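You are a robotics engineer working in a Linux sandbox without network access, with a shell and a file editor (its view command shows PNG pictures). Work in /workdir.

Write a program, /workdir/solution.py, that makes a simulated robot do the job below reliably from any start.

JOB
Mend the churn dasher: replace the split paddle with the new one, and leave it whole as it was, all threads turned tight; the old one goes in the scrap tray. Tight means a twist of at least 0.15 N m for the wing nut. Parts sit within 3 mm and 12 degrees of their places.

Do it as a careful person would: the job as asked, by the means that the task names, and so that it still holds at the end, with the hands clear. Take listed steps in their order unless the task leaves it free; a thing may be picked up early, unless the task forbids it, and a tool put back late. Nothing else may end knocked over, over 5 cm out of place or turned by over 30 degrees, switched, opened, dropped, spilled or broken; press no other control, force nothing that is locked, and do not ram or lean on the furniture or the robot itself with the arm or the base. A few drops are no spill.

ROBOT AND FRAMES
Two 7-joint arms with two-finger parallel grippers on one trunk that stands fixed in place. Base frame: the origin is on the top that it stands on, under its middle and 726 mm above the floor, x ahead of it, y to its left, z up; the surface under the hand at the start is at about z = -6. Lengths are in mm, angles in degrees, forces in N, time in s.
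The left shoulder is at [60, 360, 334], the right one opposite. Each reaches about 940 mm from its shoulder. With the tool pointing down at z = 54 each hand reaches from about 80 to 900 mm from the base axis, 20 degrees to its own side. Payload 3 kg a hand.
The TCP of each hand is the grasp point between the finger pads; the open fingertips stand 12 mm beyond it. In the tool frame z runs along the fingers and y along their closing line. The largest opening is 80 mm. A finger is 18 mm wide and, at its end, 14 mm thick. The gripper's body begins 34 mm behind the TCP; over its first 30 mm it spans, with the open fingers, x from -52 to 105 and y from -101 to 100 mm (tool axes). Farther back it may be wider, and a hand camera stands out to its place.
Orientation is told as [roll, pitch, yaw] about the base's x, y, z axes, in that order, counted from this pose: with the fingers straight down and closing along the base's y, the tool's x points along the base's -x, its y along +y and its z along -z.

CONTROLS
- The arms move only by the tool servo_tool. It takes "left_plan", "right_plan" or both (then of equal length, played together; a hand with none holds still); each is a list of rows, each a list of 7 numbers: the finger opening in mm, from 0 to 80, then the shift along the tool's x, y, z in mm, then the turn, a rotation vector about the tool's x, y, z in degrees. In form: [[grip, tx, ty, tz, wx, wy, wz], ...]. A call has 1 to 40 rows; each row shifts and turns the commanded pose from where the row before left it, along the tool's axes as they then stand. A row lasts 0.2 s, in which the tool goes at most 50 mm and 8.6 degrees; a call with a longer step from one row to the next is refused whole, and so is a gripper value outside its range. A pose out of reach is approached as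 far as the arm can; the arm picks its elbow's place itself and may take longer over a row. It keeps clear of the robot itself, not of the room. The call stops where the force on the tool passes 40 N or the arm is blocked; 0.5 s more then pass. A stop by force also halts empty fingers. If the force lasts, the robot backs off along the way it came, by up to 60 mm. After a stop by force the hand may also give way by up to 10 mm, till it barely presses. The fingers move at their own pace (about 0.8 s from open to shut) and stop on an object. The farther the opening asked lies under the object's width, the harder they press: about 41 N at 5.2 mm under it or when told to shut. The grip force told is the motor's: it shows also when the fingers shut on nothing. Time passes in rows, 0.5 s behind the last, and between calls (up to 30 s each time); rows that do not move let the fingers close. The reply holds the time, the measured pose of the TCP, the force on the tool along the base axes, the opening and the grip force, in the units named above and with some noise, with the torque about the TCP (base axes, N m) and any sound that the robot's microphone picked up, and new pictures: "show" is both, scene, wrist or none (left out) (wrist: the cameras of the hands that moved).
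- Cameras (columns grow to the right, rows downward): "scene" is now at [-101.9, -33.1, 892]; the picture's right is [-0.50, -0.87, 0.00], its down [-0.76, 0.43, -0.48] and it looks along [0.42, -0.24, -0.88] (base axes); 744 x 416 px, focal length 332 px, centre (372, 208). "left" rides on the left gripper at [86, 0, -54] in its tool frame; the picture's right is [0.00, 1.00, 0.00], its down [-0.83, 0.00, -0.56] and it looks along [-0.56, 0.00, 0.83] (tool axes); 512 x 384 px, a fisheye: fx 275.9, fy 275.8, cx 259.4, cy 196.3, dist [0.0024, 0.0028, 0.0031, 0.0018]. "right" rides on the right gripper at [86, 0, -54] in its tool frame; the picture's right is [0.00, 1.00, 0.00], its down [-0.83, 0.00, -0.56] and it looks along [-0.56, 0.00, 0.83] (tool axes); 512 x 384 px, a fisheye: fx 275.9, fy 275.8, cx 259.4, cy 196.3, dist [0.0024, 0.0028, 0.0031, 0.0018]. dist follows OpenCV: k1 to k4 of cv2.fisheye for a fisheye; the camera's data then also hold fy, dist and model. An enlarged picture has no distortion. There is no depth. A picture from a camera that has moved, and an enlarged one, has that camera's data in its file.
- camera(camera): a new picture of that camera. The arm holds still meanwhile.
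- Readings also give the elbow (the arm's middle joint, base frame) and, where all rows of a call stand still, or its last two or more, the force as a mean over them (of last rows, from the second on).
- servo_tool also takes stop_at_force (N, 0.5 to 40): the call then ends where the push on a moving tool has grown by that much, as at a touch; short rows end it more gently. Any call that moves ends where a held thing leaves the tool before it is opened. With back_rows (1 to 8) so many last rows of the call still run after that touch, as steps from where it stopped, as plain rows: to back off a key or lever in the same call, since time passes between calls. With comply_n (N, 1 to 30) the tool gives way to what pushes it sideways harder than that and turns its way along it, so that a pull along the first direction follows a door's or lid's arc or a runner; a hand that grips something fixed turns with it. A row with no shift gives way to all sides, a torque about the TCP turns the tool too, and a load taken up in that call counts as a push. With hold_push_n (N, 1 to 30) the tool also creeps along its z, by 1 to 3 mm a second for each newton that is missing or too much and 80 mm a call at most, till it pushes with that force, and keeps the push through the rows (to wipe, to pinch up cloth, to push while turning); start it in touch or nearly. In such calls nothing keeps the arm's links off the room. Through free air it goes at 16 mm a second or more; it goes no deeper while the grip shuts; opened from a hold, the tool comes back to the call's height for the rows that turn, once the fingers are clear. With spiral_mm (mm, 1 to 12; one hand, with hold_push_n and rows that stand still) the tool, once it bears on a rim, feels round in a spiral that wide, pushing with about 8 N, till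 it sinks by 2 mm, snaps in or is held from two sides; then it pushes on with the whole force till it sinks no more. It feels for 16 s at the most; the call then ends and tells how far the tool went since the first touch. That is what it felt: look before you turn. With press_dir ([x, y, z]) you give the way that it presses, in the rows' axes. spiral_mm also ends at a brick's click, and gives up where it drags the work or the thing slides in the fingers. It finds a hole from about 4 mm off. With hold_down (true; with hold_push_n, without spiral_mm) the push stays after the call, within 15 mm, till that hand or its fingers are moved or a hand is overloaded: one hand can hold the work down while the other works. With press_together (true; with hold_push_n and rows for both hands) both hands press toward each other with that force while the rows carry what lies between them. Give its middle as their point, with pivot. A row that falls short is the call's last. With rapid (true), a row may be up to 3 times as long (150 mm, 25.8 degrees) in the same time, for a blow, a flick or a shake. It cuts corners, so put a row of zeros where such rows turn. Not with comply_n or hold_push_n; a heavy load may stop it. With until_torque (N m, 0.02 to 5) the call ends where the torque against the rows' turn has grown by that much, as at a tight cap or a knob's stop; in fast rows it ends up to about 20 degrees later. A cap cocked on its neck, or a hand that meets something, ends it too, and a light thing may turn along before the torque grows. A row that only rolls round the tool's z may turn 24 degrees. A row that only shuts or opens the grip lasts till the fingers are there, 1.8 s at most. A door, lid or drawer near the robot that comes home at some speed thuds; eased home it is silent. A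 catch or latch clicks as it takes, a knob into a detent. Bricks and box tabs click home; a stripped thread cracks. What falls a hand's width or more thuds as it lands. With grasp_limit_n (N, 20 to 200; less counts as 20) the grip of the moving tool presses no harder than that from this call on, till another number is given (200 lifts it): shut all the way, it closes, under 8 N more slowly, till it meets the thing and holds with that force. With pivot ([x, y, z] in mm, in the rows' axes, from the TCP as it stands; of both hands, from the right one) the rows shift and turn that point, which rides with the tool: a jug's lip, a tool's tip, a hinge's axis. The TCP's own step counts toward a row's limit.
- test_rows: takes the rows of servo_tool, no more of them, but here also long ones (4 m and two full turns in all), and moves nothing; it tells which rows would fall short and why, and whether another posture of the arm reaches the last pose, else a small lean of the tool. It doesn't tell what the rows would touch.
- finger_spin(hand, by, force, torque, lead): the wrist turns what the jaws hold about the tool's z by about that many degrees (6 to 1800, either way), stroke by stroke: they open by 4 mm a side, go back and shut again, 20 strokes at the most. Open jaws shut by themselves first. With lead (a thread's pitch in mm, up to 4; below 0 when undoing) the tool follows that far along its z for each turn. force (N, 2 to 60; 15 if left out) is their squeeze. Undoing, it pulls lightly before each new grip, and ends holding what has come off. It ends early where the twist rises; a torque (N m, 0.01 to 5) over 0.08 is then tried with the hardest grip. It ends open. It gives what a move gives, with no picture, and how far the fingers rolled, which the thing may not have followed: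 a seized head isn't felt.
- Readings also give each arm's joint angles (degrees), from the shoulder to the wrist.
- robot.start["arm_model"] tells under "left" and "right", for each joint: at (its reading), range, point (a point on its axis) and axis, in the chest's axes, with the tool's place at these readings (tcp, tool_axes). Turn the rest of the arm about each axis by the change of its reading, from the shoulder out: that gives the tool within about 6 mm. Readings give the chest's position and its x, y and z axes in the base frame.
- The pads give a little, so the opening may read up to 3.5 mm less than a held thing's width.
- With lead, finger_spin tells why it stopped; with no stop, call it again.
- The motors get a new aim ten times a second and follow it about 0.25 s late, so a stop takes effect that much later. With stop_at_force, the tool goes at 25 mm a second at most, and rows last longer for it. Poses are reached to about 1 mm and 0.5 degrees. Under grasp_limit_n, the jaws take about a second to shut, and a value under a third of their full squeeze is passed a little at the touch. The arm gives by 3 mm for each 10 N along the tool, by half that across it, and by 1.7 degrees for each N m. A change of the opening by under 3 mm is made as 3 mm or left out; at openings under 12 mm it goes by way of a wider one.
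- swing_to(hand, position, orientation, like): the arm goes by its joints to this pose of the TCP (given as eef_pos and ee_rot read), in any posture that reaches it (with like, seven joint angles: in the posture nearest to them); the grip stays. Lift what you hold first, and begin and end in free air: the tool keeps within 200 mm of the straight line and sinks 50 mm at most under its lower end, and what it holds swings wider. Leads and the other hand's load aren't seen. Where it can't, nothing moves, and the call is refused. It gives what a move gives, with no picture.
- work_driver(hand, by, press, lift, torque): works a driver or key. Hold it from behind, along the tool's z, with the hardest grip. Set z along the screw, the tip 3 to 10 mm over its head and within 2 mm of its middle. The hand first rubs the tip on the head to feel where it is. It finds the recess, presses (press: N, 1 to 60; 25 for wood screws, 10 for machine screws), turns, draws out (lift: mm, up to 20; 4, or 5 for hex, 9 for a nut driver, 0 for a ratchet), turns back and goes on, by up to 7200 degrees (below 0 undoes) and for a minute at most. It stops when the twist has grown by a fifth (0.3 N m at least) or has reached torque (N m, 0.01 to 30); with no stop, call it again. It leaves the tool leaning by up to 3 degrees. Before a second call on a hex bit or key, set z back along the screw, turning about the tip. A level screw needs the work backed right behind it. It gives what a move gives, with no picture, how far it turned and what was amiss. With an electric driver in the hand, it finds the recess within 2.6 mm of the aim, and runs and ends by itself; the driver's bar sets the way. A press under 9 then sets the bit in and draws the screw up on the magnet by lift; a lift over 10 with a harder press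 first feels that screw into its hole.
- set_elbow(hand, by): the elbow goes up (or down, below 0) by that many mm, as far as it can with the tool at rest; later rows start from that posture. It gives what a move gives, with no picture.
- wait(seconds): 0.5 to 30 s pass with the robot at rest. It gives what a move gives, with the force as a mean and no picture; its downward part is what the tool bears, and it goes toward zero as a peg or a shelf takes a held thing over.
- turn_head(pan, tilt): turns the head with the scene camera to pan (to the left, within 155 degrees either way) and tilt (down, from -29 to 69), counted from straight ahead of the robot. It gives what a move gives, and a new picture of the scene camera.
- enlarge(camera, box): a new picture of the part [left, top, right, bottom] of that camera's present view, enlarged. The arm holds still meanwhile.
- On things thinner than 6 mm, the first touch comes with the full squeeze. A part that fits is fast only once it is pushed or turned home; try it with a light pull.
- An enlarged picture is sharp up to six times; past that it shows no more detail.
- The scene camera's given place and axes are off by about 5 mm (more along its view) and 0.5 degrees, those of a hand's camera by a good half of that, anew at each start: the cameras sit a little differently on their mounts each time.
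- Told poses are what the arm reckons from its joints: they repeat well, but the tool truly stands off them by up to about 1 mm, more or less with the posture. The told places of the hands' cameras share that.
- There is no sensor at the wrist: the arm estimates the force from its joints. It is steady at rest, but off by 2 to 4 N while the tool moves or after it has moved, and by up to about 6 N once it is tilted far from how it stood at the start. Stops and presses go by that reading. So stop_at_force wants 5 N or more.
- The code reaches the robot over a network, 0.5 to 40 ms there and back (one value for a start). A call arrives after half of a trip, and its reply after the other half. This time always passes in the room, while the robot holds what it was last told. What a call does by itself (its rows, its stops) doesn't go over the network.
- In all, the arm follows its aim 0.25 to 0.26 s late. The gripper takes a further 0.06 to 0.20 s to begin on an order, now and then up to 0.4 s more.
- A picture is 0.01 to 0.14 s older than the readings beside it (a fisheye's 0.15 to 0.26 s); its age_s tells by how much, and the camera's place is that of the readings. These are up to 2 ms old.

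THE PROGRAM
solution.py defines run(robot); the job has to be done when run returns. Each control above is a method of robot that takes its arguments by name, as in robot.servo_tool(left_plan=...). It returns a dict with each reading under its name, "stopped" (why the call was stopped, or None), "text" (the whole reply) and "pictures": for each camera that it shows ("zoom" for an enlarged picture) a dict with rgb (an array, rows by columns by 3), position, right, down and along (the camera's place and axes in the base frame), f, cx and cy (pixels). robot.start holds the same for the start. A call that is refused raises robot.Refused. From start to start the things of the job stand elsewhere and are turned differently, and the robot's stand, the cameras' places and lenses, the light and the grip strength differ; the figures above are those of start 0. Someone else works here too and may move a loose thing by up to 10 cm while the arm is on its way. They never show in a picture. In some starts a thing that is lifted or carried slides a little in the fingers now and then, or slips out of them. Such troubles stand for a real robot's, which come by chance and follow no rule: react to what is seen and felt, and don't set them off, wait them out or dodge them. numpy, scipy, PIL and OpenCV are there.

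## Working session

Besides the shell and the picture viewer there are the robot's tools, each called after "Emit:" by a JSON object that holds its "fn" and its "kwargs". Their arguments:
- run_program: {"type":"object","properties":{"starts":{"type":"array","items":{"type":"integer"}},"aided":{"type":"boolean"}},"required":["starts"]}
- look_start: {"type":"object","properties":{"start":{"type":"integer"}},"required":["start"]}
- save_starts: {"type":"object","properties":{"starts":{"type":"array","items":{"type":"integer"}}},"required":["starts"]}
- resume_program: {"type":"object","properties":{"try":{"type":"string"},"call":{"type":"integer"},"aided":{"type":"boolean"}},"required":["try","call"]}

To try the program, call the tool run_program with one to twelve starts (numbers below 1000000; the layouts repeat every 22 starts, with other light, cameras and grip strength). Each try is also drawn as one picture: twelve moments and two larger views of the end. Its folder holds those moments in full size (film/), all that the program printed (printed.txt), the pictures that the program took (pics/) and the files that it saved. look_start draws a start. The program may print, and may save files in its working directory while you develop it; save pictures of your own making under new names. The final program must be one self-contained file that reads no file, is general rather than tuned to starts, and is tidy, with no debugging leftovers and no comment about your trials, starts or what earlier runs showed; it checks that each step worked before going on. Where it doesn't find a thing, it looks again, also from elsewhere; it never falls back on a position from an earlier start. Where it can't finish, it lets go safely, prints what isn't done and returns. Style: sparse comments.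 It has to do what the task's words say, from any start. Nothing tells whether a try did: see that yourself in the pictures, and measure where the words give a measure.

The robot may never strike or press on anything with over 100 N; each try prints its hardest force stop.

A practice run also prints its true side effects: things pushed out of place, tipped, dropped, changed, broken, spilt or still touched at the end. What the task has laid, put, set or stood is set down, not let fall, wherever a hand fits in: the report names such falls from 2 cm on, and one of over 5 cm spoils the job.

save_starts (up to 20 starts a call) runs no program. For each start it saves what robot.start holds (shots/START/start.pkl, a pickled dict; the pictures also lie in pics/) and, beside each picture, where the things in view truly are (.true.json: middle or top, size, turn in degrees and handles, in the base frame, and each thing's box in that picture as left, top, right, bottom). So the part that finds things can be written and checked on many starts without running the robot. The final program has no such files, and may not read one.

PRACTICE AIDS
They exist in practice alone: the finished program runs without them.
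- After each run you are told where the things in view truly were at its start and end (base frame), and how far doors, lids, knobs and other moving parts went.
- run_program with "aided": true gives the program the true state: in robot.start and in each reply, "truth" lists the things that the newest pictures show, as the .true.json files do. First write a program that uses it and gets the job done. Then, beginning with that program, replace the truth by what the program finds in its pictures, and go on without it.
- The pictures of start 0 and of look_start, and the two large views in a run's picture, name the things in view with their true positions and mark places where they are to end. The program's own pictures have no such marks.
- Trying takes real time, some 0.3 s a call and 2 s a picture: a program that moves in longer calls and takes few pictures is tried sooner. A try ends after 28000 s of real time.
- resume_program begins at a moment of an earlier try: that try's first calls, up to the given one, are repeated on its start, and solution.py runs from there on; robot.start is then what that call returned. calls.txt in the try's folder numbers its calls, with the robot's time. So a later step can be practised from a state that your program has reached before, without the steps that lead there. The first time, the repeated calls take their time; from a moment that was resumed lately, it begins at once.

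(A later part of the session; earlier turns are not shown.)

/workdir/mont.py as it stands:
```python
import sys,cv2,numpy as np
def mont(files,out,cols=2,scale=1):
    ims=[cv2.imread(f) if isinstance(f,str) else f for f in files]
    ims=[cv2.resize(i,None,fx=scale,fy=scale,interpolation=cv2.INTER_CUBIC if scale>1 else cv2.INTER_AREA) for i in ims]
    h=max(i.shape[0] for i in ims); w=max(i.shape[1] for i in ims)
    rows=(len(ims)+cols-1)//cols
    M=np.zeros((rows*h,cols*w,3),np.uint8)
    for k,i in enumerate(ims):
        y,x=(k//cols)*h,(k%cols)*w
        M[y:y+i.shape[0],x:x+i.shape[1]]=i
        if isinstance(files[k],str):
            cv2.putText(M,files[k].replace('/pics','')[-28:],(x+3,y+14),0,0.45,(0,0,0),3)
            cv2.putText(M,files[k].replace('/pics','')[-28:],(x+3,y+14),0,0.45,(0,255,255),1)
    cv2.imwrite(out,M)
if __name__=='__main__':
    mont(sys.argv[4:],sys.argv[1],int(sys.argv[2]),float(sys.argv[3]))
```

```bash
cd /workdir; cat src/90_job.py; cat dev/devlog.py
```

```text
class Mender:
    """Works through the job, choosing each step from the state of the bench."""

    def __init__(self, robot):
        self.bench = Bench(robot)
        self.arm = self.bench.arms[0]
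        self.scrapped = self.tight = self.checked = False

    def left_to_do(self):
        bench = self.bench
        jobs = ["put the split paddle in the scrap tray"] * (not self.scrapped)
        jobs += [f"fit the {part.name}" for part in bench.whole if part not in bench.stack]
        return jobs + ["tighten the wing nut"] * (not self.tight) + ["check the dasher"] * (not self.checked)

    def work(self):
        self.prepare()
        setbacks = 0
        while self.left_to_do():
            try:
                self.step()
            except Setback as setback:
                if setback.dropped:
                    self.look_on_shaft(setback.dropped)
                print(f"Trying again: {setback}.")
                log("SETBACK", setback)
                self.arm.shunned.append(self.arm.goal)
                setbacks += 1
                if setbacks > 25:
                    raise Trouble(setback) from None

    def prepare(self):
        bench = self.bench
        for arm in bench.arms:
            arm.swing((arm.q + arm.rest) / 2)
            arm.swing(arm.rest)
        bench.survey()
        rough = bench.stand.pose[:3, 3]
        for yaws in (range(0, 360, 30), [0], [90], [180], [270]):
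            if self.look_at(rough + 140 * Z, 260, yaws) and bench.locate(self.arm):
                return bench.realign(bench.stand.pose[:3, 3] - rough)
        raise Trouble("the hand cameras do not find the dasher")

    def step(self):
        bench, held = self.bench, self.arm.load
        stripped = bench.stack == bench.whole[:len(bench.stack)]
        if held is bench.old or not (held or self.scrapped or bench.stack[1:]):
            self.scrap()
        elif not stripped or held and held is not bench.whole[len(bench.stack)]:
            self.set_aside(held or bench.stack[-1])
        elif bench.stack != bench.whole:
            self.put_on(bench.whole[len(bench.stack)])
        elif not self.tight:
            self.work_nut(-1, self.do_up)
        else:
            self.check()

    def swing(self, arm, goal):
        extra = finger_balls(arm.width) + (load_balls(arm.load, arm.held) if arm.load else [])
        for via in self.bench.space(arm, resting=False).route(goal, extra):
            for q in np.linspace(arm.q, via, int(np.abs(via - arm.q)[:6].max() / 45) + 2)[1:]:
                arm.swing(q)
                log("swing", arm.name, q, np.abs(arm.q - q).max())

    def rest(self, *but):
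        for arm in self.bench.arms:
            if arm not in but and np.abs(arm.q - arm.rest).max() > 12:
                self.swing(arm, arm.rest)

    def travel(self, arm, goal):
        self.rest(arm)
        self.arm, arm.goal = arm, goal
        if not arm.calibrated and not arm.load:
            arm.calibrate()
        self.swing(arm, goal)

    def look_at(self, point, span, yaws, leans=(-15, 0)):
        plan = Planner(self.bench, None).vantage(point, span, yaws, leans)
        if plan.pick is not None:
            self.travel(plan.arm, plan.pick)
        return plan.pick is not None

    @contextmanager
    def reaching(self, opening):
        """However the work below ends, the hand rises to its present height, opened unless it holds a part."""
        arm, height = self.arm, self.arm.T[2, 3]
        try:
            yield
        finally:
            if not arm.load and arm.opening != opening:
                arm.grip(opening)
            top = shifted(arm.T, max(height - arm.T[2, 3], 0) * Z)
            if all(arm.feel(top, force=12) for _ in range(3)):
                raise Trouble(f"the {arm.name} hand is caught")

    def look_on_shaft(self, part):
        """A part that was let go or lost over the shaft counts as fitted if it is seen on its seat."""
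        bench = self.bench
        if norm(self.arm.T[:2, 3] - bench.tip()[:2]) < 60:
            part.pose = None if part is bench.nut else bench.stand.pose @ part.seat
            if bench.sight_nut(self.arm) if part is bench.nut else bench.sight(self.arm, part, 3):
                bench.stack.append(part)

    def find(self, thing, near):
        """Looks for a thing under the hand, then from the head, and then from all round."""
        bench = self.bench
        self.arm.settle()
        if bench.spot(thing, self.arm, self.arm.view(), near[:2]):
            return
        self.rest()
        if any(bench.spot(thing, bench.head, bench.face(pan), near[:2]) for pan in PANS):
            return
        for reach, yaw in product((0, 200), range(0, 360, 90)):
            point = np.r_[near[:2], bench.table] + turn(Z, yaw) @ X * reach
            if self.look_at(point, 380, (yaw - 30, yaw, yaw + 30)) and bench.spot(thing, self.arm, self.arm.view(), point[:2]):
                return
        raise Trouble(f"the {thing.name} is nowhere to be seen")

    def fetch(self, part, targets):
        """Gets the part into a hand and carries it to over one of the targets, by way of the table if need be."""
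        for _ in range(4):
            if self.arm.load is not part and part.pose is None:
                self.find(part, self.arm.T[:3, 3])
            plan = Planner(self.bench, part).toward(targets)
            log("plan", part.name, plan.cost, plan.arm.name, plan.grasp.T[:3, 3], plan.grasp.T[2, 2], plan.target[:3, 3])
            if self.arm.load is not part:
                self.pick(part, plan)
            self.travel(plan.arm, plan.place)
            if any(plan.target is target for _, target in targets):
                return plan
            self.put_down(plan)
        raise Trouble(f"no hand gets a good hold of the {part.name}")

    def way_in(self, part, pose, grip, opening):
        """The tool's way to the part's pose as it has just been measured, once it proves to be free."""
        way = self.bench.way_in(part, pose, grip)[1:]
        self.bench.space(self.arm, part).confirm(way, opening)
        return way

    def pick(self, part, plan):
        bench, arm, grasp = self.bench, plan.arm, plan.grasp
        part.pose = plan.source
        self.travel(arm, plan.pick)
        arm.grip(grasp.opening)
        with self.reaching(grasp.opening):
            for reach in (12, 4):
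                if part in bench.stack:
                    bench.sight_shaft(arm)
                elif not bench.sight(arm, part, reach):
                    raise Setback(f"the {part.name} is not where it was")
                way = self.way_in(part, part.pose, grasp.take, grasp.opening)
                arm.move(way[0])
            arm.feel(shifted(way[-1], 6 * Z))
            arm.feel(way[-1], 2.0, 6)
            self.close(way[-1], grasp, part)
            arm.load, arm.held, part.pose = part, inverse(grasp.T), None
            if part in bench.stack:
                bench.stack.remove(part)

    def close(self, T, grasp, part):
        arm = self.arm
        if norm(arm.T[:3, 3] - T[:3, 3]) < 3:
            arm.grip(0)
        if not -3.5 < arm.width - grasp.width < 2:
            log("gripped", arm.width, arm.force)
            raise Setback(f"the fingers missed the {part.name}")

    def examine(self):
        if not self.bench.inspect(self.arm):
            log("NOT SEEN IN HAND")

    def lower(self, T):
        """Lowers the held part until it bears on something; true if that is at the tool pose T."""
        arm = self.arm
        for _ in range(3):
            if arm.T[2, 3] > T[2, 3] + 8 and arm.feel(shifted(T, 5 * Z)):
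                log("bumped", arm.T[:3, 3] - T[:3, 3], arm.force)
                continue
            touched = arm.feel(shifted(T, -7 * Z), 1.2, 6)
            log("lowered", touched, arm.T[:3, 3] - T[:3, 3], arm.force)
            if arm.T[2, 3] < T[2, 3] + 1.5:
                return touched
        return arm.T[2, 3] < T[2, 3] + 3

    def put_down(self, plan):
        arm, part = self.arm, self.arm.load
        self.examine()
        T = self.way_in(part, plan.target, inverse(arm.held), plan.grasp.opening)[-1]
        with self.reaching(plan.grasp.opening):
            arm.move(shifted(T, 55 * Z))
            if not self.lower(T):
                self.bench.spots = self.bench.spots[norm(self.bench.spots[:, :2] - T[:2, 3]) > 50]
                raise Setback(f"the {part.name} found no footing")
            arm.load, part.pose = None, arm.T @ arm.held

    def set_aside(self, part):
        if part is self.bench.nut and part in self.bench.stack:
            self.work_nut(1, self.undo)
        self.put_down(self.fetch(part, self.bench.parking(part)))

    def scrap(self):
        bench, tray, old = self.bench, self.bench.tray, self.bench.old
        if tray.pose is None:
            self.find(tray, self.arm.T[:3, 3])
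        plan, expected = self.fetch(old, bench.in_tray(old)), tray.pose
        if not bench.sight(self.arm, tray, 25):
            raise Setback("the scrap tray is not where it was")
        self.put_down(plan._replace(target=tray.pose @ inverse(expected) @ plan.target))
        if not bench.sight(self.arm, old, 6):
            raise Setback("the split paddle is not where it was put")
        self.scrapped = True

    def put_on(self, part):
        bench = self.bench
        plan = self.fetch(part, [(0, bench.stand.pose @ part.seat @ spin) for spin in part.turns])
        arm, seat = self.arm, inverse(bench.stand.pose) @ plan.target
        if part is bench.nut:
            arm.roll(90)
            seat = seat @ frame(R=turn(Z, 90))
        with self.reaching(plan.grasp.opening):
            bench.sight_shaft(arm)
            self.examine()
            T = self.way_in(part, bench.stand.pose @ seat, inverse(arm.held), plan.grasp.opening)[-1]
            over = TIP - seat[2, 3]
            arm.move(shifted(T, (over + 10) * Z))
            for height in (5, 3, 2):
                arm.move(shifted(T, (over + height) * Z))
                log("hover", arm.T[:3, 3] - T[:3, 3] - over * Z)
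            arm.feel(shifted(T, (over - 7) * Z), 1.0, 6)
            depth = over - (arm.T[2, 3] - T[2, 3])
            log("entered", depth, arm.T[:3, 3] - T[:3, 3], arm.force)
            if depth < 1.5:
                raise Setback(f"the {part.name} missed the shaft")
            if part is bench.nut:
                self.start_thread()
            elif not self.lower(T):
                raise Setback(f"the {part.name} did not go down to its seat")
            arm.load = None
        self.look_on_shaft(part)
        if part not in bench.stack:
            raise Setback(f"the {part.name} is not on its seat")

    def comes_off(self):
        """Pulls lightly at the nut in the fingers; if the thread holds it, the pull is taken back."""
        arm, start = self.arm, self.arm.T
        arm.rows([(0, 0, -1.75, 0, 0, 0)] * 2)
        log("pull", arm.T[2, 3] - start[2, 3], arm.force)
        if arm.T[2, 3] - start[2, 3] > 0.8 and not arm.feel(shifted(start, 9 * Z), 1.0, 6):
            return True
        arm.rows([(0, 0, 3, 0, 0, 0)])
        return False

    def start_thread(self):
        arm, nut = self.arm, self.bench.nut
        arm.load = None
        arm.wind(self.bench.tip(), -180, until_torque=0.6)
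        log("wound", arm.force, arm.moment)
        if self.comes_off():
            arm.load = nut
            raise Setback("the wing nut did not catch the thread")

    def work_nut(self, way, stroke):
        """Turns the nut by half turns, up the thread (way 1) or down (-1), until a stroke reports success."""
        bench, nut = self.bench, self.bench.nut
        _, arm, grasp, source, posture, *_ = Planner(bench, nut).at_nut()
        self.travel(arm, posture)
        if not bench.sight_nut(arm):
            bench.stack.remove(nut)
            raise Setback("the wing nut is not on the shaft")
        rise = bench.misfit(nut)
        angle = wrap(heading(nut.pose[:3, 0]) - heading(source[:3, 0]), 180)
        with self.reaching(grasp.opening):
            for _ in range(24):
                T = frame(apply(bench.stand.pose @ nut.seat, rise * Z), turn(Z, angle) @ source[:3, :3]) @ grasp.T
                arm.grip(grasp.opening)
                arm.roll(angle - wrap(heading(arm.T[:3, 0]) - heading(source[:3, 0])))
                for _ in range(3):
                    if norm(arm.T[:3, 3] - T[:3, 3]) > 1:
                        arm.feel(T)
                log("at nut", rise, arm.T[:3, 3] - T[:3, 3])
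                self.close(T, grasp, nut)
                if stroke(90 * way - angle, rise):
                    return
                rise, angle = np.clip(rise + PITCH * (90 * way - angle) / 360, 0, 7), -90 * way
            raise Setback("the wing nut turns without end")

    def undo(self, angle, rise):
        arm, nut = self.arm, self.bench.nut
        if arm.roll(angle, until_torque=2.5):
            raise Setback("the wing nut does not give")
        if rise > 3.5 and self.comes_off():
            arm.load, arm.held, nut.pose = nut, inverse(nut.grasps[0].T), None
            self.bench.stack.remove(nut)
        return arm.load is nut

    def do_up(self, angle, rise):
        arm = self.arm
        if arm.roll(angle, 23.0 if rise > 1.3 else 7.0, until_torque=0.65):
            arm.roll(-6, 3.0)
            loaded = arm.twist()
            arm.grip(50)
            twist = loaded - arm.twist()
            log("twist", loaded, twist)
            if twist < 2 * TIGHT:
                raise Setback("the wing nut is not tight yet")
            self.tight = True
        return self.tight

    def check(self):
        log("final rise", self.bench.sight_nut(self.arm), self.bench.misfit(self.bench.nut))
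        self.checked = True

    def withdraw(self):
        with suppress(Setback, Trouble):
            if self.arm.load:
                self.set_aside(self.arm.load)
        with suppress(Setback, Trouble):
            self.rest()


def run(robot):
    mender = Mender(robot)
    try:
        mender.work()
    except (Trouble, Setback, robot.Refused) as trouble:
        print(f"Stopped: {trouble}. Not done: {', '.join(mender.left_to_do())}.")
    else:
        print("The dasher is mended and the split paddle is in the scrap tray.")
    mender.withdraw()


def log(*a):
    print("%6.1f" % SPY.get("t", 0), "#%d" % SPY.get("n", 0), *[np.round(x, 2) if isinstance(x, (float, np.floating, np.ndarray)) else x for x in a], file=LOG, flush=True)


class Spy:
    def __init__(self, robot):
        self.robot, self.start, self.Refused = robot, robot.start, robot.Refused

    def __getattr__(self, name):
        def call(**kw):
            SPY["n"] = SPY.get("n", 0) + 1
            try:
                r = getattr(self.robot, name)(**kw)
            except self.Refused as e:
                log("REFUSED", name, str(e)[:200])
                raise
            SPY["t"] = r.get("t", SPY.get("t", 0))
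            if r.get("stopped") and "as much as was asked" not in r["stopped"]:
                log("STOP", name, r["stopped"][:160])
            for line in r["text"].splitlines():
                if "sound" in line or "heard" in line:
                    log("SOUND", line)
            if r.get("truth") and name == "enlarge":
                log("   truth", *["%s %s %s;" % (t["name"][:7], t.get("centre"), t.get("yaw", t.get("turn"))) for t in r["truth"] if t["name"] != "leaflet"])
            return r
        return call


LOG, SPY, _run = open("log.txt", "w"), {}, run
np.set_printoptions(suppress=True, linewidth=200)


def run(robot):
    import time
    try:
        _run(Spy(robot))
    finally:
        log("cpu", time.process_time())


_fit = fit


def fit(view, shape, T, ways, blockers=(), rough=False):
    import pickle, sys
    out = _fit(view, shape, T, ways, blockers, rough)
    if not rough:
        with open("fits.pkl", "ab") as f:
            pickle.dump(dict(n=SPY.get("n"), t=SPY.get("t"), cam=view.T, shape=shape.__dict__, T=T, ways=ways, blockers=blockers, out=out, by=sys._getframe(1).f_code.co_name), f)
    return out
```

```bash
cd /workdir; ls runs | tail -30; cat dev/show.sh dev/sum.sh; cat dev/sim.py
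```

```text
017_start34
017_start35
017_start36
017_start37
017_start38
017_start39
017_start40
017_start41
017_start42
021_start0
022_start0
023_start0
024_start14
025_start0
026_start0
027_start0
028_start0
029_start0
030_start1
030_start2
030_start3
030_start4
031_start10
031_start2
031_start4
031_start5
031_start6
031_start7
031_start8
031_start9
# show.sh run from to
awk -v a=$2 -v b=$3 '$1+0>=a && $1+0<=b' /workdir/runs/$1/log.txt | grep -v "swing left\|swing right\|${4:-truth}" | cut -c1-${5:-170}
date; cd /workdir; for d in runs/$(ls runs | tail -1 | cut -c1-3)_*; do echo $d $(grep "twist\|final\|cpu" $d/log.txt | cut -c13-); grep "SETBACK\|SOUND\|NOT\|STOP" $d/log.txt | grep -v "torque grew"| cut -c1-150; done
# offline dry run of the planner on surveyed worlds
from util import *
src(globals())
class R: pass
def world(d,move=None):
    D=pickle.load(open(d+'/survey.pkl','rb')); r=R(); r.start=start(0); b=Bench(r)
    P=D['poses']
    if len(P)==9: b.leaflets=[P[2]]; P=P[:2]+P[3:]
    else: b.leaflets=D['leaflets']
    for t,p in zip(b.things,P): t.pose=p
    b.walls,b.spots=D['walls'],D['spots']
    for a in b.arms: a.q=a.rest.copy()
    off=np.r_[D['truth']['split paddle']['centre'][:2],0]-b.stand.pose[:3,3]
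    for t in b.things: t.pose=shifted(t.pose,off)
    b.choose_rests()
    return b
def travel(b,arm,q,extra):
    other=b.arms[arm is b.arms[0]]; n=''
    if np.abs(other.q-other.rest).max()>5:
        n='r%d'%len(b.space(other,resting=False).route(other.rest,finger_balls(50))); other.q=other.rest
    p=b.space(arm).route(q,extra); L=np.abs(np.diff([arm.q]+p,axis=0)).max(1).sum(); arm.q=q
    return '%s%d/%d'%(n and n+'+',len(p),L)
def carry(b,part,targets,out):
    for _ in range(3):
        p=Planner(b,part).toward(targets)
        a=travel(b,p.arm,p.pick,finger_balls(p.grasp.opening)); part.pose=None
        if part in b.stack: b.stack.remove(part)
        c=travel(b,p.arm,p.place,finger_balls(p.grasp.width)+load_balls(part,inverse(p.grasp.T))); part.pose=p.target
        out.append('%s %s%d %.0f (%s %s)'%(part.name[:5],p.arm.name[0],np.degrees(np.arccos(-p.grasp.T[2,2])).round(),p.cost,a,c))
        if any(p.target is t for _,t in targets): return
def dry(d):
    t0=time.time(); b=world(d); out=[str([int(a.rest[0]) for a in b.arms])]
    try:
        p=Planner(b,b.nut).at_nut(); b.nut.pose=p.source
        while b.stack: part=b.stack[-1]; carry(b,part,b.in_tray(part) if part is b.old else b.parking(part),out)
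        for part in b.whole:
            carry(b,part,[(0,b.stand.pose@part.seat@T) for T in part.turns],out); b.stack.append(part)
    except Trouble as e: out.append('FAIL '+str(e))
    print(d.split('start')[1],'%.0fs'%(time.time()-t0),' | '.join(out),flush=True)
if __name__=='__main__':
    for n in sys.argv[1:]: dry(sorted(glob.glob(f'../runs/*_start{n}/survey.pkl'))[-1][:-11])
```

```bash
cd /workdir; sh dev/show.sh 031_start6 180 275 | cut -c1-260 | head -90
```

```text
 183.0 #119 held brass collar 0.87 [-0.57  0.29  0.88] [ 0.    0.27 -0.  ]
 187.9 #122 lowered True [0.65 0.29 5.92] [2.2 1.3 2.1]
 189.1 #123 lowered True [-0.35  0.09  6.22] [3.8 0.1 2. ]
 190.5 #124 lowered True [-0.25  0.29  6.52] [1.7 1.8 4.2]
 193.6 #125 SETBACK the brass collar found no footing
 193.6 #125 plan brass collar 10.2 left [ 0.3  -0.39 14.92] -0.71 [ -30.94 -175.89   -5.53]
 215.2 #137 REFUSED swing_to it found no way there; nothing moved
 226.5 #142 held brass collar 0.82 [ 0.37  0.33 -0.19] [-0.   -0.21  0.  ]
 232.1 #145 lowered True [ 0.42 -0.51 -0.18] [2.4 0.2 3.9]
 236.8 #147 plan upper paddle 13.42 left [ 0.  0. 29.] -1.0 [104.06 121.11  -5.53]
 261.0 #159 shaft 0.67 [ 97.98 -96.18  -4.99] -44.97 3
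 261.0 #159 tip 0.76 [-0.12 -0.1   0.1 ]
 263.2 #162 shaft 0.73 [ 97.54 -96.19  -5.07] -44.92 3
 263.2 #162 tip 0.68 [-0.11 -0.13  0.14]
 273.6 #167 SETBACK the left arm finds no clear way
 273.6 #167 plan upper paddle 7.74 left [ 0.  0. 29.] -1.0 [158.06 121.11  -4.92]
 273.6 #167 SETBACK the left arm finds no clear way
 273.6 #167 plan upper paddle 8.02 left [ 0.  0. 29.] -1.0 [158.06 121.11  -4.92]
 273.6 #167 SETBACK the left arm finds no clear way
 273.6 #167 plan upper paddle 8.75 left [ 0.  0. 29.] -1.0 [ 77.06 121.11  -4.92]
 273.6 #167 SETBACK the left arm finds no clear way
 273.6 #167 plan upper paddle 9.14 left [ 0.  0. 29.] -1.0 [131.06 121.11  -4.92]
 273.6 #167 SETBACK the left arm finds no clear way
 273.6 #167 plan upper paddle 9.74 left [ 0.  0. 29.] -1.0 [158.06 121.11  -4.92]
 273.6 #167 SETBACK the left arm finds no clear way
 273.6 #167 plan upper paddle 10.02 left [ 0.  0. 29.] -1.0 [158.06 121.11  -4.92]
 273.6 #167 SETBACK the left arm finds no clear way
 273.6 #167 plan upper paddle 10.14 left [ 0.  0. 29.] -1.0 [131.06 121.11  -4.92]
 273.6 #167 SETBACK the left arm finds no clear way
 273.6 #167 plan upper paddle 10.44 left [ 0.  0. 29.] -1.0 [104.06 121.11  -4.92]
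 273.6 #167 SETBACK the left arm finds no clear way
 273.6 #167 plan upper paddle 10.48 left [ 0.  0. 29.] -1.0 [104.06 121.11  -4.92]
 273.6 #167 SETBACK the left arm finds no clear way
 273.6 #167 plan upper paddle 10.75 left [ 0.  0. 29.] -1.0 [ 77.06 121.11  -4.92]
 273.6 #167 SETBACK the left arm finds no clear way
 273.6 #167 plan upper paddle 10.79 left [ 0.  0. 29.] -1.0 [158.06 121.11  -4.92]
 273.6 #167 SETBACK the left arm finds no clear way
 273.6 #167 plan upper paddle 10.86 left [ 0.  0. 29.] -1.0 [104.06 121.11  -4.92]
 273.6 #167 SETBACK the left arm finds no clear way
 273.6 #167 plan upper paddle 11.07 left [ 0.  0. 29.] -1.0 [158.06 121.11  -4.92]
 273.6 #167 SETBACK the left arm finds no clear way
 273.6 #167 plan upper paddle 11.14 left [ 0.  0. 29.] -1.0 [131.06 121.11  -4.92]
 273.6 #167 SETBACK the left arm finds no clear way
 273.6 #167 plan upper paddle 11.57 left [ 0.  0. 29.] -1.0 [104.06 121.11  -4.92]
 273.6 #167 SETBACK the left arm finds no clear way
 273.6 #167 plan upper paddle 11.71 left [ 0.  0. 29.] -1.0 [ 77.06 121.11  -4.92]
 273.6 #167 SETBACK the left arm finds no clear way
 273.6 #167 plan upper paddle 11.74 left [ 0.  0. 29.] -1.0 [158.06 121.11  -4.92]
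 273.6 #167 SETBACK the left arm finds no clear way
 273.6 #167 plan upper paddle 12.02 left [ 0.  0. 29.] -1.0 [158.06 121.11  -4.92]
 273.6 #167 SETBACK the left arm finds no clear way
 273.6 #167 plan upper paddle 12.14 left [ 0.  0. 29.] -1.0 [131.06 121.11  -4.92]
 273.6 #167 SETBACK the left arm finds no clear way
 273.6 #167 plan upper paddle 12.44 left [ 0.  0. 29.] -1.0 [104.06 121.11  -4.92]
 273.6 #167 SETBACK the left arm finds no clear way
 273.6 #167 plan upper paddle 12.48 left [ 0.  0. 29.] -1.0 [104.06 121.11  -4.92]
 273.6 #167 SETBACK the left arm finds no clear way
 273.6 #167 plan upper paddle 12.75 left [ 0.  0. 29.] -1.0 [ 77.06 121.11  -4.92]
 273.6 #167 SETBACK the left arm finds no clear way
 273.6 #167 plan upper paddle 12.79 left [ 0.  0. 29.] -1.0 [158.06 121.11  -4.92]
 273.6 #167 SETBACK the left arm finds no clear way
 273.6 #167 plan upper paddle 12.86 left [ 0.  0. 29.] -1.0 [104.06 121.11  -4.92]
 273.6 #167 SETBACK the left arm finds no clear way
 273.6 #167 plan upper paddle 13.07 left [ 0.  0. 29.] -1.0 [158.06 121.11  -4.92]
```

```bash
cd /workdir; cat runs/031_start6/log.txt | grep -v "finds no clear\|plan upper" | cut -c1-330 | sed -n 1,140p; ls runs/031_start6
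```

```text
  17.5 #7 survey 0.25 0.95 0.92 0.44 0.82 0.85
  20.9 #9    truth paddle [203.0, -280.0, 12.0] -110.0; spacer [97.0, -97.0, 117.0] -45.0; paddle [97.0, -97.0, 142.0] 45.0; brass c [97.0, -97.0, 164.0] -45.0; wing nu [97.0, -97.0, 178.0] -45.0; split p [97.0, -97.0, 92.0] -45.0; dash sc None -28.0;
  20.9 #9 dasher [  98.97 -100.23    0.  ] 0.69
  25.8 #11    truth paddle [203.0, -280.0, 12.0] -110.0; paddle [97.0, -97.0, 142.0] 45.0; brass c [97.0, -97.0, 164.0] -45.0; wing nu [97.0, -97.0, 178.0] -45.0; split p [97.0, -97.0, 92.0] -45.0; dash sc None -28.0;
  25.8 #11 spot new paddle scene [ 210.25 -286.26  -17.44] [0. 0. 1.] 0.83
  31.6 #14    truth paddle [203.0, -280.0, 12.0] -110.0; paddle [97.0, -97.0, 142.0] 45.0; brass c [97.0, -97.0, 164.0] -45.0; wing nu [97.0, -97.0, 178.0] -45.0; split p [97.0, -97.0, 92.0] -45.0; dash sc None -28.0;
  31.6 #14 calibrate left 0.9 [0.17 1.54 1.07]
  34.8 #15 swing left [ 29.28  -4.26  19.6   84.31   3.41  88.62 -69.5 ] 9.02
  37.2 #16 swing left [  35.07    6.69   38.9   118.32    6.71   67.44 -139.  ] 1.7
  38.2 #18    truth paddle [203.0, -280.0, 12.0] -110.0; spacer [97.0, -97.0, 117.0] -45.0; paddle [97.0, -97.0, 142.0] 45.0; brass c [97.0, -97.0, 164.0] -45.0; wing nu [97.0, -97.0, 178.0] -45.0; split p [97.0, -97.0, 92.0] -45.0; dash sc None -28.0; scrap t [442.0, -383.0, 12.0] -28.0;
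  38.2 #18 locate 0.77 [ 98.04 -97.15  -5.42] -45.19
  39.5 #20    truth paddle [203.0, -280.0, 12.0] -110.0; spacer [97.0, -97.0, 117.0] -45.0; paddle [97.0, -97.0, 142.0] 45.0; brass c [97.0, -97.0, 164.0] -45.0; wing nu [97.0, -97.0, 178.0] -45.0; split p [97.0, -97.0, 92.0] -45.0; dash sc None -28.0; scrap t [442.0, -383.0, 12.0] -28.0;
  39.5 #20 locate 0.77 [ 98.03 -97.12  -5.46] -45.22
  42.2 #21 swing left [ 43.39  -5.28  42.15 143.84   5.49  40.21 -84.  ] 0.59
  43.3 #23    truth paddle [203.0, -280.0, 12.0] -110.0; spacer [97.0, -97.0, 117.0] -45.0; paddle [97.0, -97.0, 142.0] 45.0; brass c [97.0, -97.0, 164.0] -45.0; wing nu [97.0, -97.0, 178.0] -45.0; split p [97.0, -97.0, 92.0] -45.0; dash sc None -28.0;
  43.3 #23 shaft 0.67 [ 97.6  -96.67  -5.54] -45.29 3
  43.3 #23 tip 0.0 [0. 0. 0.]
  43.3 #23 nut 0.73 [  0.04  -0.04 173.54] -46.53
  47.4 #26 at nut 0.07 [ 0.    0.17 -0.53]
  53.7 #30 at nut 0.49 [ 0.1  -0.23 -0.75]
  61.1 #35 at nut 0.99 [0.2  0.07 0.65]
  68.0 #39 at nut 1.49 [-0.3  -0.23 -0.45]
  74.6 #43 at nut 1.99 [-0.5  -0.03 -0.35]
  82.1 #48 at nut 2.49 [ 0.3   0.17 -0.15]
  89.3 #52 at nut 2.99 [ 0.1  -0.43 -0.75]
  97.5 #58 at nut 3.49 [ 0.1  -0.33 -0.45]
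 105.4 #63 at nut 3.99 [0.2  0.27 0.55]
 109.8 #66 pull 0.0 [ 1.7 -5.  -9.1]
 113.9 #69 at nut 4.49 [-0.1   0.27  0.85]
 118.5 #72 pull 0.1 [ 1.7 -4.1 -8.1]
 122.5 #75 at nut 4.99 [-0.1  -0.43  0.65]
 126.8 #78 pull 0.0 [-0.4  0.  -6.9]
 131.2 #81 at nut 5.49 [-0.1  -0.43  0.25]
 135.6 #84 pull 0.1 [-0.2  0.5 -8.3]
 140.1 #87 at nut 5.99 [ 0.1  -0.43  0.35]
 144.4 #90 pull 3.5 [ 2.3 -0.9  0.2]
 147.1 #92 plan wing nut 4.61 left [ 0.  0. 14.] -1.0 [ 320.06 -202.89   -5.54]
 148.9 #93 swing left [ 57.32  14.13  18.09 127.54   5.89  37.83  10.75] 0.55
 150.3 #94 swing left [ 71.44  33.77  -6.32 111.18   6.07  35.37  16.  ] 1.67
 151.3 #96    truth paddle [203.0, -280.0, 12.0] -110.0; paddle [97.0, -97.0, 142.0] 45.0; brass c [97.0, -97.0, 164.0] -45.0; wing nu [320.0, -203.0, 74.0] 141.0; split p [97.0, -97.0, 92.0] -45.0; dash sc None -28.0; scrap t [442.0, -383.0, 12.0] -28.0;
 151.3 #96 held wing nut 0.72 [-0.04 -0.06 -0.78] [-0.01 -0.18  6.26]
 157.3 #99 lowered True [ 0.04  0.69 -0.64] [ 0.8 -1.5  0.4]
 161.6 #101 plan brass collar 7.84 left [ 0.  0. 15.] -0.71 [ 293.06 -283.89   -5.54]
 164.2 #102 swing left [ 70.67  18.5   -0.17 112.3   13.34  76.67  18.16] 3.67
 165.4 #103 swing left [ 71.81  18.02   1.5  113.14  19.05  90.17  21.  ] 1.9
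 167.6 #106    truth paddle [203.0, -280.0, 12.0] -110.0; spacer [97.0, -97.0, 117.0] -45.0; paddle [97.0, -97.0, 142.0] 45.0; brass c [97.0, -97.0, 164.0] -45.0; wing nu [320.0, -203.0, 4.0] 135.0; split p [97.0, -97.0, 92.0] -45.0; dash sc None -28.0;
 167.6 #106 shaft 0.7 [ 96.75 -96.83  -5.54] -44.9 2
 167.6 #106 tip 0.86 [ 0.12 -0.01 -0.01]
 169.7 #109    truth paddle [203.0, -280.0, 12.0] -110.0; spacer [97.0, -97.0, 117.0] -45.0; paddle [97.0, -97.0, 142.0] 45.0; brass c [97.0, -97.0, 164.0] -45.0; wing nu [320.0, -203.0, 4.0] 135.0; split p [97.0, -97.0, 92.0] -45.0; dash sc None -28.0;
 169.7 #109 shaft 0.7 [ 96.67 -96.88  -5.55] -44.87 2
 169.7 #109 tip 0.78 [ 0.11 -0.05  0.02]
 178.6 #115 swing left [ 66.44  18.99   0.21 105.01  51.97  61.18  31.21] 1.09
 180.1 #116 swing left [62.18 21.28 -5.28 94.81 83.84 33.85 38.93] 0.44
 182.0 #117 swing left [ 60.63  41.34  13.86 100.91 118.75   7.64  41.  ] 0.46
 183.0 #119    truth paddle [203.0, -280.0, 12.0] -110.0; paddle [97.0, -97.0, 142.0] 45.0; brass c [293.0, -284.0, 68.0] 90.0; wing nu [320.0, -203.0, 4.0] 135.0; split p [97.0, -97.0, 92.0] -45.0; dash sc None -28.0; scrap t [442.0, -383.0, 12.0] -28.0;
 183.0 #119 held brass collar 0.87 [-0.57  0.29  0.88] [ 0.    0.27 -0.  ]
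 187.9 #122 lowered True [0.65 0.29 5.92] [2.2 1.3 2.1]
 189.1 #123 lowered True [-0.35  0.09  6.22] [3.8 0.1 2. ]
 190.5 #124 lowered True [-0.25  0.29  6.52] [1.7 1.8 4.2]
 193.6 #125 SETBACK the brass collar found no footing
 193.6 #125 plan brass collar 10.2 left [ 0.3  -0.39 14.92] -0.71 [ -30.94 -175.89   -5.53]
 196.4 #126 swing left [ 58.42  28.03   7.74 102.33  84.68  11.96  57.62] 0.78
 198.7 #127 swing left [ 56.23  14.77   1.58 103.67  50.46  16.43  74.75] 0.52
 200.2 #128 swing left [ 54.05   1.5   -4.58 105.    16.24  20.89  91.88] 3.12
 201.8 #129 swing left [ 51.86 -11.76 -10.74 106.33 -17.98  25.36 109.  ] 3.96
 203.5 #130 swing left [ 33.99 -15.1   13.78  69.69  -2.67  35.46  95.35] 1.79
 206.1 #131 swing left [ 20.09 -18.51  34.75  32.98  10.95  45.72  82.99] 1.22
 208.6 #132 swing left [ 54.77 -18.88  32.71  45.3   54.02  32.31  91.51] 3.02
 210.3 #133 swing left [ 89.25 -18.57  31.82  56.41  95.94  19.32 100.22] 0.64
 212.2 #134 swing left [123.72 -18.25  30.93  67.51 137.85   6.33 108.93] 3.28
 213.6 #135 swing left [120.24 -17.1   29.12  91.07 146.7   -7.13 107.24] 0.76
 215.2 #136 swing left [113.48 -16.8   29.04 115.43 154.   -19.57 108.78] 2.82
 215.2 #137 REFUSED swing_to it found no way there; nothing moved
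 222.4 #138 swing left [135.62  16.24  -5.59 107.7  152.99 -21.88 108.8 ] 10.89
 224.5 #139 swing left [154.94  48.98 -38.08  99.71 154.29 -23.96 107.  ] 3.99
 225.5 #140 swing left [155.4   56.8  -43.21 104.35 156.17 -24.44 106.  ] 2.57
 226.5 #142    truth paddle [202.0, -281.0, 12.0] -110.0; paddle [97.0, -97.0, 142.0] 45.0; brass c [-30.0, -175.0, 68.0] 135.0; wing nu [320.0, -203.0, 4.0] 135.0; split p [97.0, -97.0, 92.0] -45.0; dash sc None -28.0;
 226.5 #142 held brass collar 0.82 [ 0.37  0.33 -0.19] [-0.   -0.21  0.  ]
 232.1 #145 lowered True [ 0.42 -0.51 -0.18] [2.4 0.2 3.9]
 242.2 #148 swing left [136.34  30.28  -7.07  95.79 152.25 -24.27  85.35] 2.25
 243.8 #149 swing left [118.28   4.55  27.06  86.88 152.9  -23.63  60.49] 2.86
 246.3 #150 swing left [100.22 -21.17  61.19  77.97 153.55 -23.    35.64] 4.45
 247.9 #151 swing left [ 86.78 -29.92  42.5   64.32 125.03  14.32  10.11] 0.88
 249.7 #152 swing left [ 71.65 -39.34  23.9   49.83 100.97  51.54 -19.08] 1.87
 252.1 #153 swing left [ 56.53 -48.75   5.31  35.35  76.9   88.77 -48.27] 0.35
 254.6 #154 swing left [ 71.34 -33.27  -1.39  69.7   50.95  73.74 -48.53] 0.44
 256.3 #155 swing left [ 86.09 -17.64  -8.27 103.71  25.1   58.99 -48.77] 0.71
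 258.7 #156 swing left [100.83  -2.01 -15.16 137.71  -0.75  44.23 -49.  ] 5.46
 261.0 #159    truth paddle [202.0, -281.0, 12.0] -110.0; spacer [97.0, -97.0, 117.0] -45.0; paddle [97.0, -97.0, 142.0] 45.0; brass c [-31.0, -176.0, -2.0] 135.0; wing nu [320.0, -203.0, 4.0] 135.0; split p [97.0, -97.0, 92.0] -45.0; dash sc None -28.0;
 261.0 #159 shaft 0.67 [ 97.98 -96.18  -4.99] -44.97 3
 261.0 #159 tip 0.76 [-0.12 -0.1   0.1 ]
 263.2 #162    truth paddle [202.0, -281.0, 12.0] -110.0; spacer [97.0, -97.0, 117.0] -45.0; paddle [97.0, -97.0, 142.0] 45.0; brass c [-31.0, -176.0, -2.0] 135.0; wing nu [320.0, -203.0, 4.0] 135.0; split p [97.0, -97.0, 92.0] -45.0; dash sc None -28.0;
 263.2 #162 shaft 0.73 [ 97.54 -96.19  -5.07] -44.92 3
 263.2 #162 tip 0.68 [-0.11 -0.13  0.14]
 305.4 #168 swing left [ 81.68  -9.33   3.6  112.     0.73  65.8  -33.6 ] 0.32
 307.1 #169 swing left [ 83.46 -12.17   1.8   81.     0.37  87.9  -16.8 ] 5.86
 308.8 #170 swing left [ 85.23 -15.     0.    50.     0.   110.     0.  ] 4.73
 308.8 #170 cpu 195.64
calls.txt
film
film.png
fits.pkl
log.txt
pics
printed.txt
solution.py
```

```bash
cd /workdir; awk '$1+0>=140' runs/031_start7/log.txt | sed 's/paddle \[[^;]*;//g; s/spacer[^;]*;//; s/split p[^;]*;//; s/brass c[^;]*;//;s/dash sc[^;]*;//' | cut -c1-200 | head -70; cat runs/031_start7/printed.txt; sed -n 85,105p runs/031_start7/calls.txt | cut -c1-200
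```

```text
 142.3 #83 at nut 5.57 [-0.49 -0.39 -0.62]
 147.4 #86 pull 0.0 [ 3.6 12.1 -6.9]
 152.5 #90 at nut 6.07 [ 0.31 -0.59 -0.02]
 158.1 #93 pull 3.0 [-1.1  0.4 -1.2]
 160.9 #95 plan wing nut 3.82 right [ 0.  0. 14.] -1.0 [293.44 127.4   -1.85]
 162.9 #96 swing right [  28.4    42.96   50.68   95.76  -38.8    57.32 -140.11] 0.32
 164.7 #97 swing right [  12.31   28.32   50.97  126.61  -35.1    39.53 -133.33] 0.5
 165.6 #98 swing right [  17.43   33.62   44.69  126.39  -41.71   35.82 -129.  ] 0.39
 166.6 #100    truth     wing nu [293.0, 128.0, 78.0] 64.0;   scrap t [150.0, -114.0, 16.0] -80.0;
 166.6 #100 held wing nut 0.48 [-0.47 -0.33  0.34] [ 2.63 -0.76 23.03]
 166.6 #100 SETBACK the right arm has no room to go on from here
 166.6 #100 plan wing nut 3.12 right [ 0.85  0.26 13.84] -1.0 [320.44 127.4   -1.85]
 168.0 #101 STOP swing_to stopped (right hand): the held thing left the tool; the commanded pose is now the measured one
 168.0 #101 SETBACK the wing nut slipped out of the fingers
 168.0 #101 plan brass collar 5.92 right [ 0.  0. 15.] -0.71 [293.44 127.4   -1.85]
 170.6 #102 swing right [  25.78   46.05   45.05  102.28  -70.24    5.6  -149.  ] 0.26
 172.9 #105    truth     wing nu [328.0, 118.0, 6.0] 75.0;  
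 172.9 #105 shaft 0.67 [274.78 365.89  -1.85] -92.92 2
 172.9 #105 tip 0.82 [-0.02  0.03  0.  ]
 175.0 #108    truth     wing nu [328.0, 118.0, 6.0] 75.0;  
 175.0 #108 shaft 0.66 [274.53 366.05  -1.85] -92.86 2
 175.0 #108 tip 0.67 [-0.   -0.01  0.  ]
 184.9 #114 swing right [ 21.58  38.04  46.44 110.09 -29.59  17.   -78.37] 0.89
 187.3 #115 swing right [ 12.66  29.27  49.57 121.08  11.63  26.8  -10.43] 0.77
 190.2 #116 swing right [  3.74  20.51  52.71 132.07  52.84  36.6   57.5 ] 1.61
 191.3 #117 swing right [  9.6   35.78  47.3  130.59  50.54  25.02  51.  ] 1.36
 192.3 #119    truth     wing nu [328.0, 118.0, 6.0] 75.0;   scrap t [150.0, -114.0, 16.0] -80.0;
 192.3 #119 held brass collar 0.79 [-0.42  0.01 -1.34] [-0.   0.1  0. ]
 197.9 #122 lowered True [0.1  0.59 0.01] [0.3 0.2 1.7]
 202.3 #124 plan upper paddle 7.59 right [ 0.  0. 29.] -1.0 [212.44 100.4   -1.85]
 204.8 #125 swing right [ 21.36  40.23  47.3  111.63  22.02  41.29   5.2 ] 0.29
 206.6 #126 swing right [ 31.51  45.36  48.79  93.06  -8.26  56.77 -39.4 ] 0.64
 208.3 #127 swing right [ 41.67  50.48  50.29  74.49 -38.54  72.26 -84.  ] 0.81
 210.5 #130    truth     wing nu [328.0, 118.0, 6.0] 75.0;  
 210.5 #130 shaft 0.65 [274.85 366.15  -1.48] -92.79 3
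 210.5 #130 tip 0.74 [-0.01  0.18  0.06]
 212.6 #133    truth     wing nu [328.0, 118.0, 6.0] 75.0;  
 212.6 #133 shaft 0.67 [275.18 366.16  -1.32] -92.85 3
 212.6 #133 tip 0.71 [-0.07  0.08  0.07]
 224.8 #139 swing right [ 29.22  34.12  51.99 101.22 -29.9   55.74 -88.81] 0.3
 226.6 #140 swing right [ 12.75  13.44  56.09 138.03 -21.2   35.68 -90.23] 0.32
 227.7 #141 swing right [ 18.45  24.07  49.03 138.21 -36.97  30.8  -79.  ] 0.4
 228.7 #143    truth     wing nu [328.0, 118.0, 6.0] 75.0;   scrap t [150.0, -114.0, 16.0] -80.0;
 228.7 #143 held upper paddle 0.79 [-0.95 -0.27 -0.36] [-0.   -0.12  0.  ]
 234.1 #146 lowered True [-0.87  0.39 -0.01] [-0.3 -0.8  0.8]
 238.5 #148 plan spacer 7.61 right [ 0.  0. 15.] -0.71 [320.44  19.4   -1.25]
 241.2 #149 swing right [ 19.89  28.54  51.17 116.64 -10.39  41.51 -30.1 ] 0.59
 243.0 #150 swing right [21.79 32.88 53.04 95.08 15.73 52.32 19.39] 1.54
 245.3 #151 swing right [37.76 53.17 38.69 73.52 17.71 56.74 86.  ] 0.41
 247.2 #154    truth     wing nu [328.0, 118.0, 6.0] 75.0;  
 247.2 #154 shaft 0.6 [275.   366.34  -1.25] -93.16 2
 247.2 #154 tip 0.76 [-0.05  0.03 -0.  ]
 249.3 #157    truth     wing nu [328.0, 118.0, 6.0] 75.0;  
 249.3 #157 shaft 0.57 [274.9  366.37  -1.26] -93.05 2
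 249.3 #157 tip 0.6 [-0.04  0.05 -0.01]
 262.6 #163 swing right [ 19.51  38.62  40.07 108.13  29.48  48.05  63.25] 0.25
 264.9 #164 swing right [  1.81  27.54  40.64 135.85  38.76  43.31  41.  ] 0.46
 265.9 #166    truth     wing nu [328.0, 118.0, 6.0] 75.0;   scrap t [150.0, -114.0, 16.0] -80.0;
 265.9 #166 held spacer 0.68 [ 0.77  1.29 -0.81] [ 0.13 -0.07  0.  ]
 271.3 #169 lowered True [ 0.07 -0.22 -0.36] [ 0.1 -1.   2.8]
 276.5 #171 plan split paddle 11.05 right [40. -0. 39.] -1.0 [ 138.83 -105.96    2.22]
 280.1 #172 swing right [ 15.37  38.32  49.97 109.61  -1.95  57.77 -66.65] 0.47
 283.4 #173 swing right [  29.04   48.95   59.24   83.33  -42.91   72.13 -174.  ] 0.94
 285.5 #176    truth     wing nu [328.0, 118.0, 6.0] 75.0;  
 285.5 #176 shaft 0.65 [275.09 366.6   -1.27] -92.99 2
 285.5 #176 tip 0.66 [-0.08 -0.04  0.03]
 287.5 #179    truth     wing nu [328.0, 118.0, 6.0] 75.0;  
 287.5 #179 shaft 0.52 [274.86 366.74  -1.24] -92.94 2
 287.5 #179 tip 0.56 [ 0.03  0.05 -0.02]
 302.6 #185 swing right [  34.63   48.16   58.97   74.71  -40.24   78.7  -174.79] 0.27
Trying again: the right arm has no room to go on from here.
Trying again: the wing nut slipped out of the fingers.
Stopped: no hand can bring the wing nut to its place. Not done: fit the wing nut, tighten the wing nut, check the dasher.
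85 146.5 s servo_tool
86 147.4 s servo_tool
87 148.2 s servo_tool
88 149.7 s servo_tool
89 151.8 s servo_tool
90 152.5 s servo_tool
91 155.1 s servo_tool
92 157.2 s servo_tool
93 158.1 s servo_tool
94 160.0 s servo_tool
95 160.9 s servo_tool
96 162.9 s swing_to
97 164.7 s swing_to
98 165.6 s swing_to
99 166.6 s wait
100 166.6 s enlarge
101 168.0 s swing_to
102 170.6 s swing_to
103 171.9 s servo_tool
104 172.9 s wait
105 172.9 s enlarge
```

View /workdir/runs/031_start7/film.png

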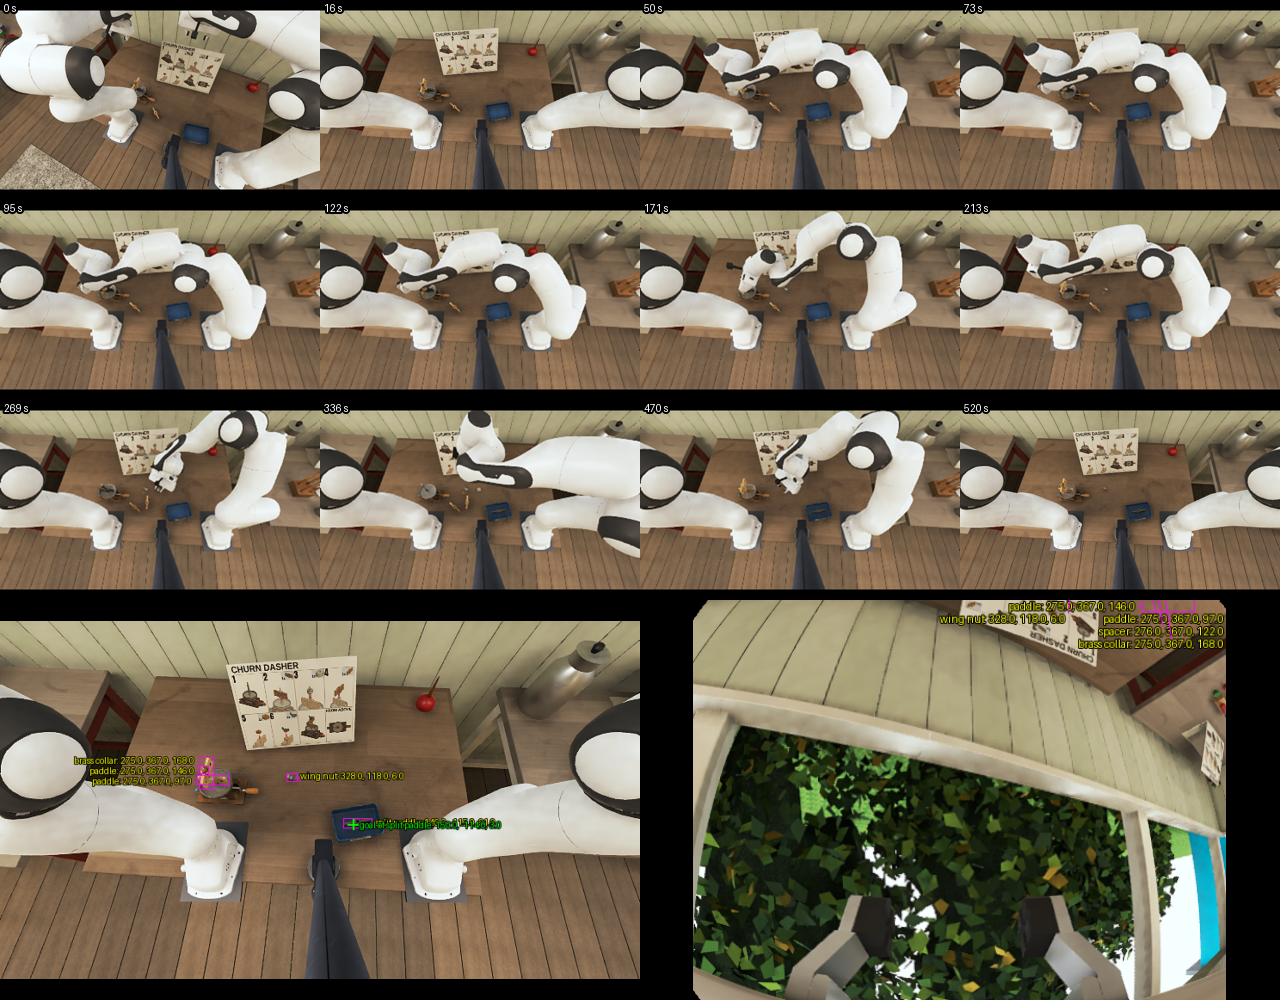

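```bash
cd /workdir; cat dev/pic.py; awk '$1+0>=490' runs/031_start7/log.txt | grep -v "swing\|truth" | cut -c1-200 | head -20; cd dev; python3 pic.py 031_start7 100 $(grep "spot wing" ../runs/031_start7/log.txt | awk '{print substr($2,2)}' | tail -2)
```

```text
# pic.py run call... : zoom pictures taken at these calls
from util import *
def zooms(run):
    d='/workdir/runs/'+run
    n=[int(l.split('#')[1].split()[0]) for l in open(d+'/log.txt') if '   truth' in l or '   zoom' in l]
    f=sorted(glob.glob(d+'/pics/*_zoom.png'),key=lambda p:int(os.path.basename(p).split('_')[0]))
    return dict(zip(n,f))
if __name__=='__main__':
    fs=[]
    for a in sys.argv[1:]:
        if 'start' in a: z=zooms(a)
        else: fs.append(z[int(a)])
    os.system('cd /workdir; python3 mont.py v/a.png %d %s '%(min(len(fs),4),1 if len(fs)<4 else .75)+' '.join(fs))
 490.9 #319 entered 7.82 [-0.22 -0.21  9.18] [-1.  -0.3  2. ]
 493.5 #321 lowered True [ 0.58  0.29 -0.52] [-1.4  0.9  1.2]
 497.7 #325 sight brass collar 0.83 [ 0.37  0.05 -0.34] 0.0
 500.3 #329 spot wing nut right [341.47 328.43   0.52] [0.34 0.94 0.  ] 0.41
 503.2 #331 spot wing nut right [165.61 763.53  12.42] [-0.34  0.94  0.  ] 0.11
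 506.2 #333 spot wing nut right [-376.94  592.07    9.4 ] [0.34 0.94 0.  ] 0.23
 509.1 #335 spot wing nut right [-621.6   592.37    5.59] [0.34 0.94 0.  ] 0.1
 512.0 #337 spot wing nut right [-435.47  509.57   -2.23] [0.34 0.94 0.  ] 0.19
 519.8 #341 spot wing nut scene [342.15 336.22   5.71] [-0.34  0.94  0.  ] 0.56
 519.8 #341 cpu 40.65
```

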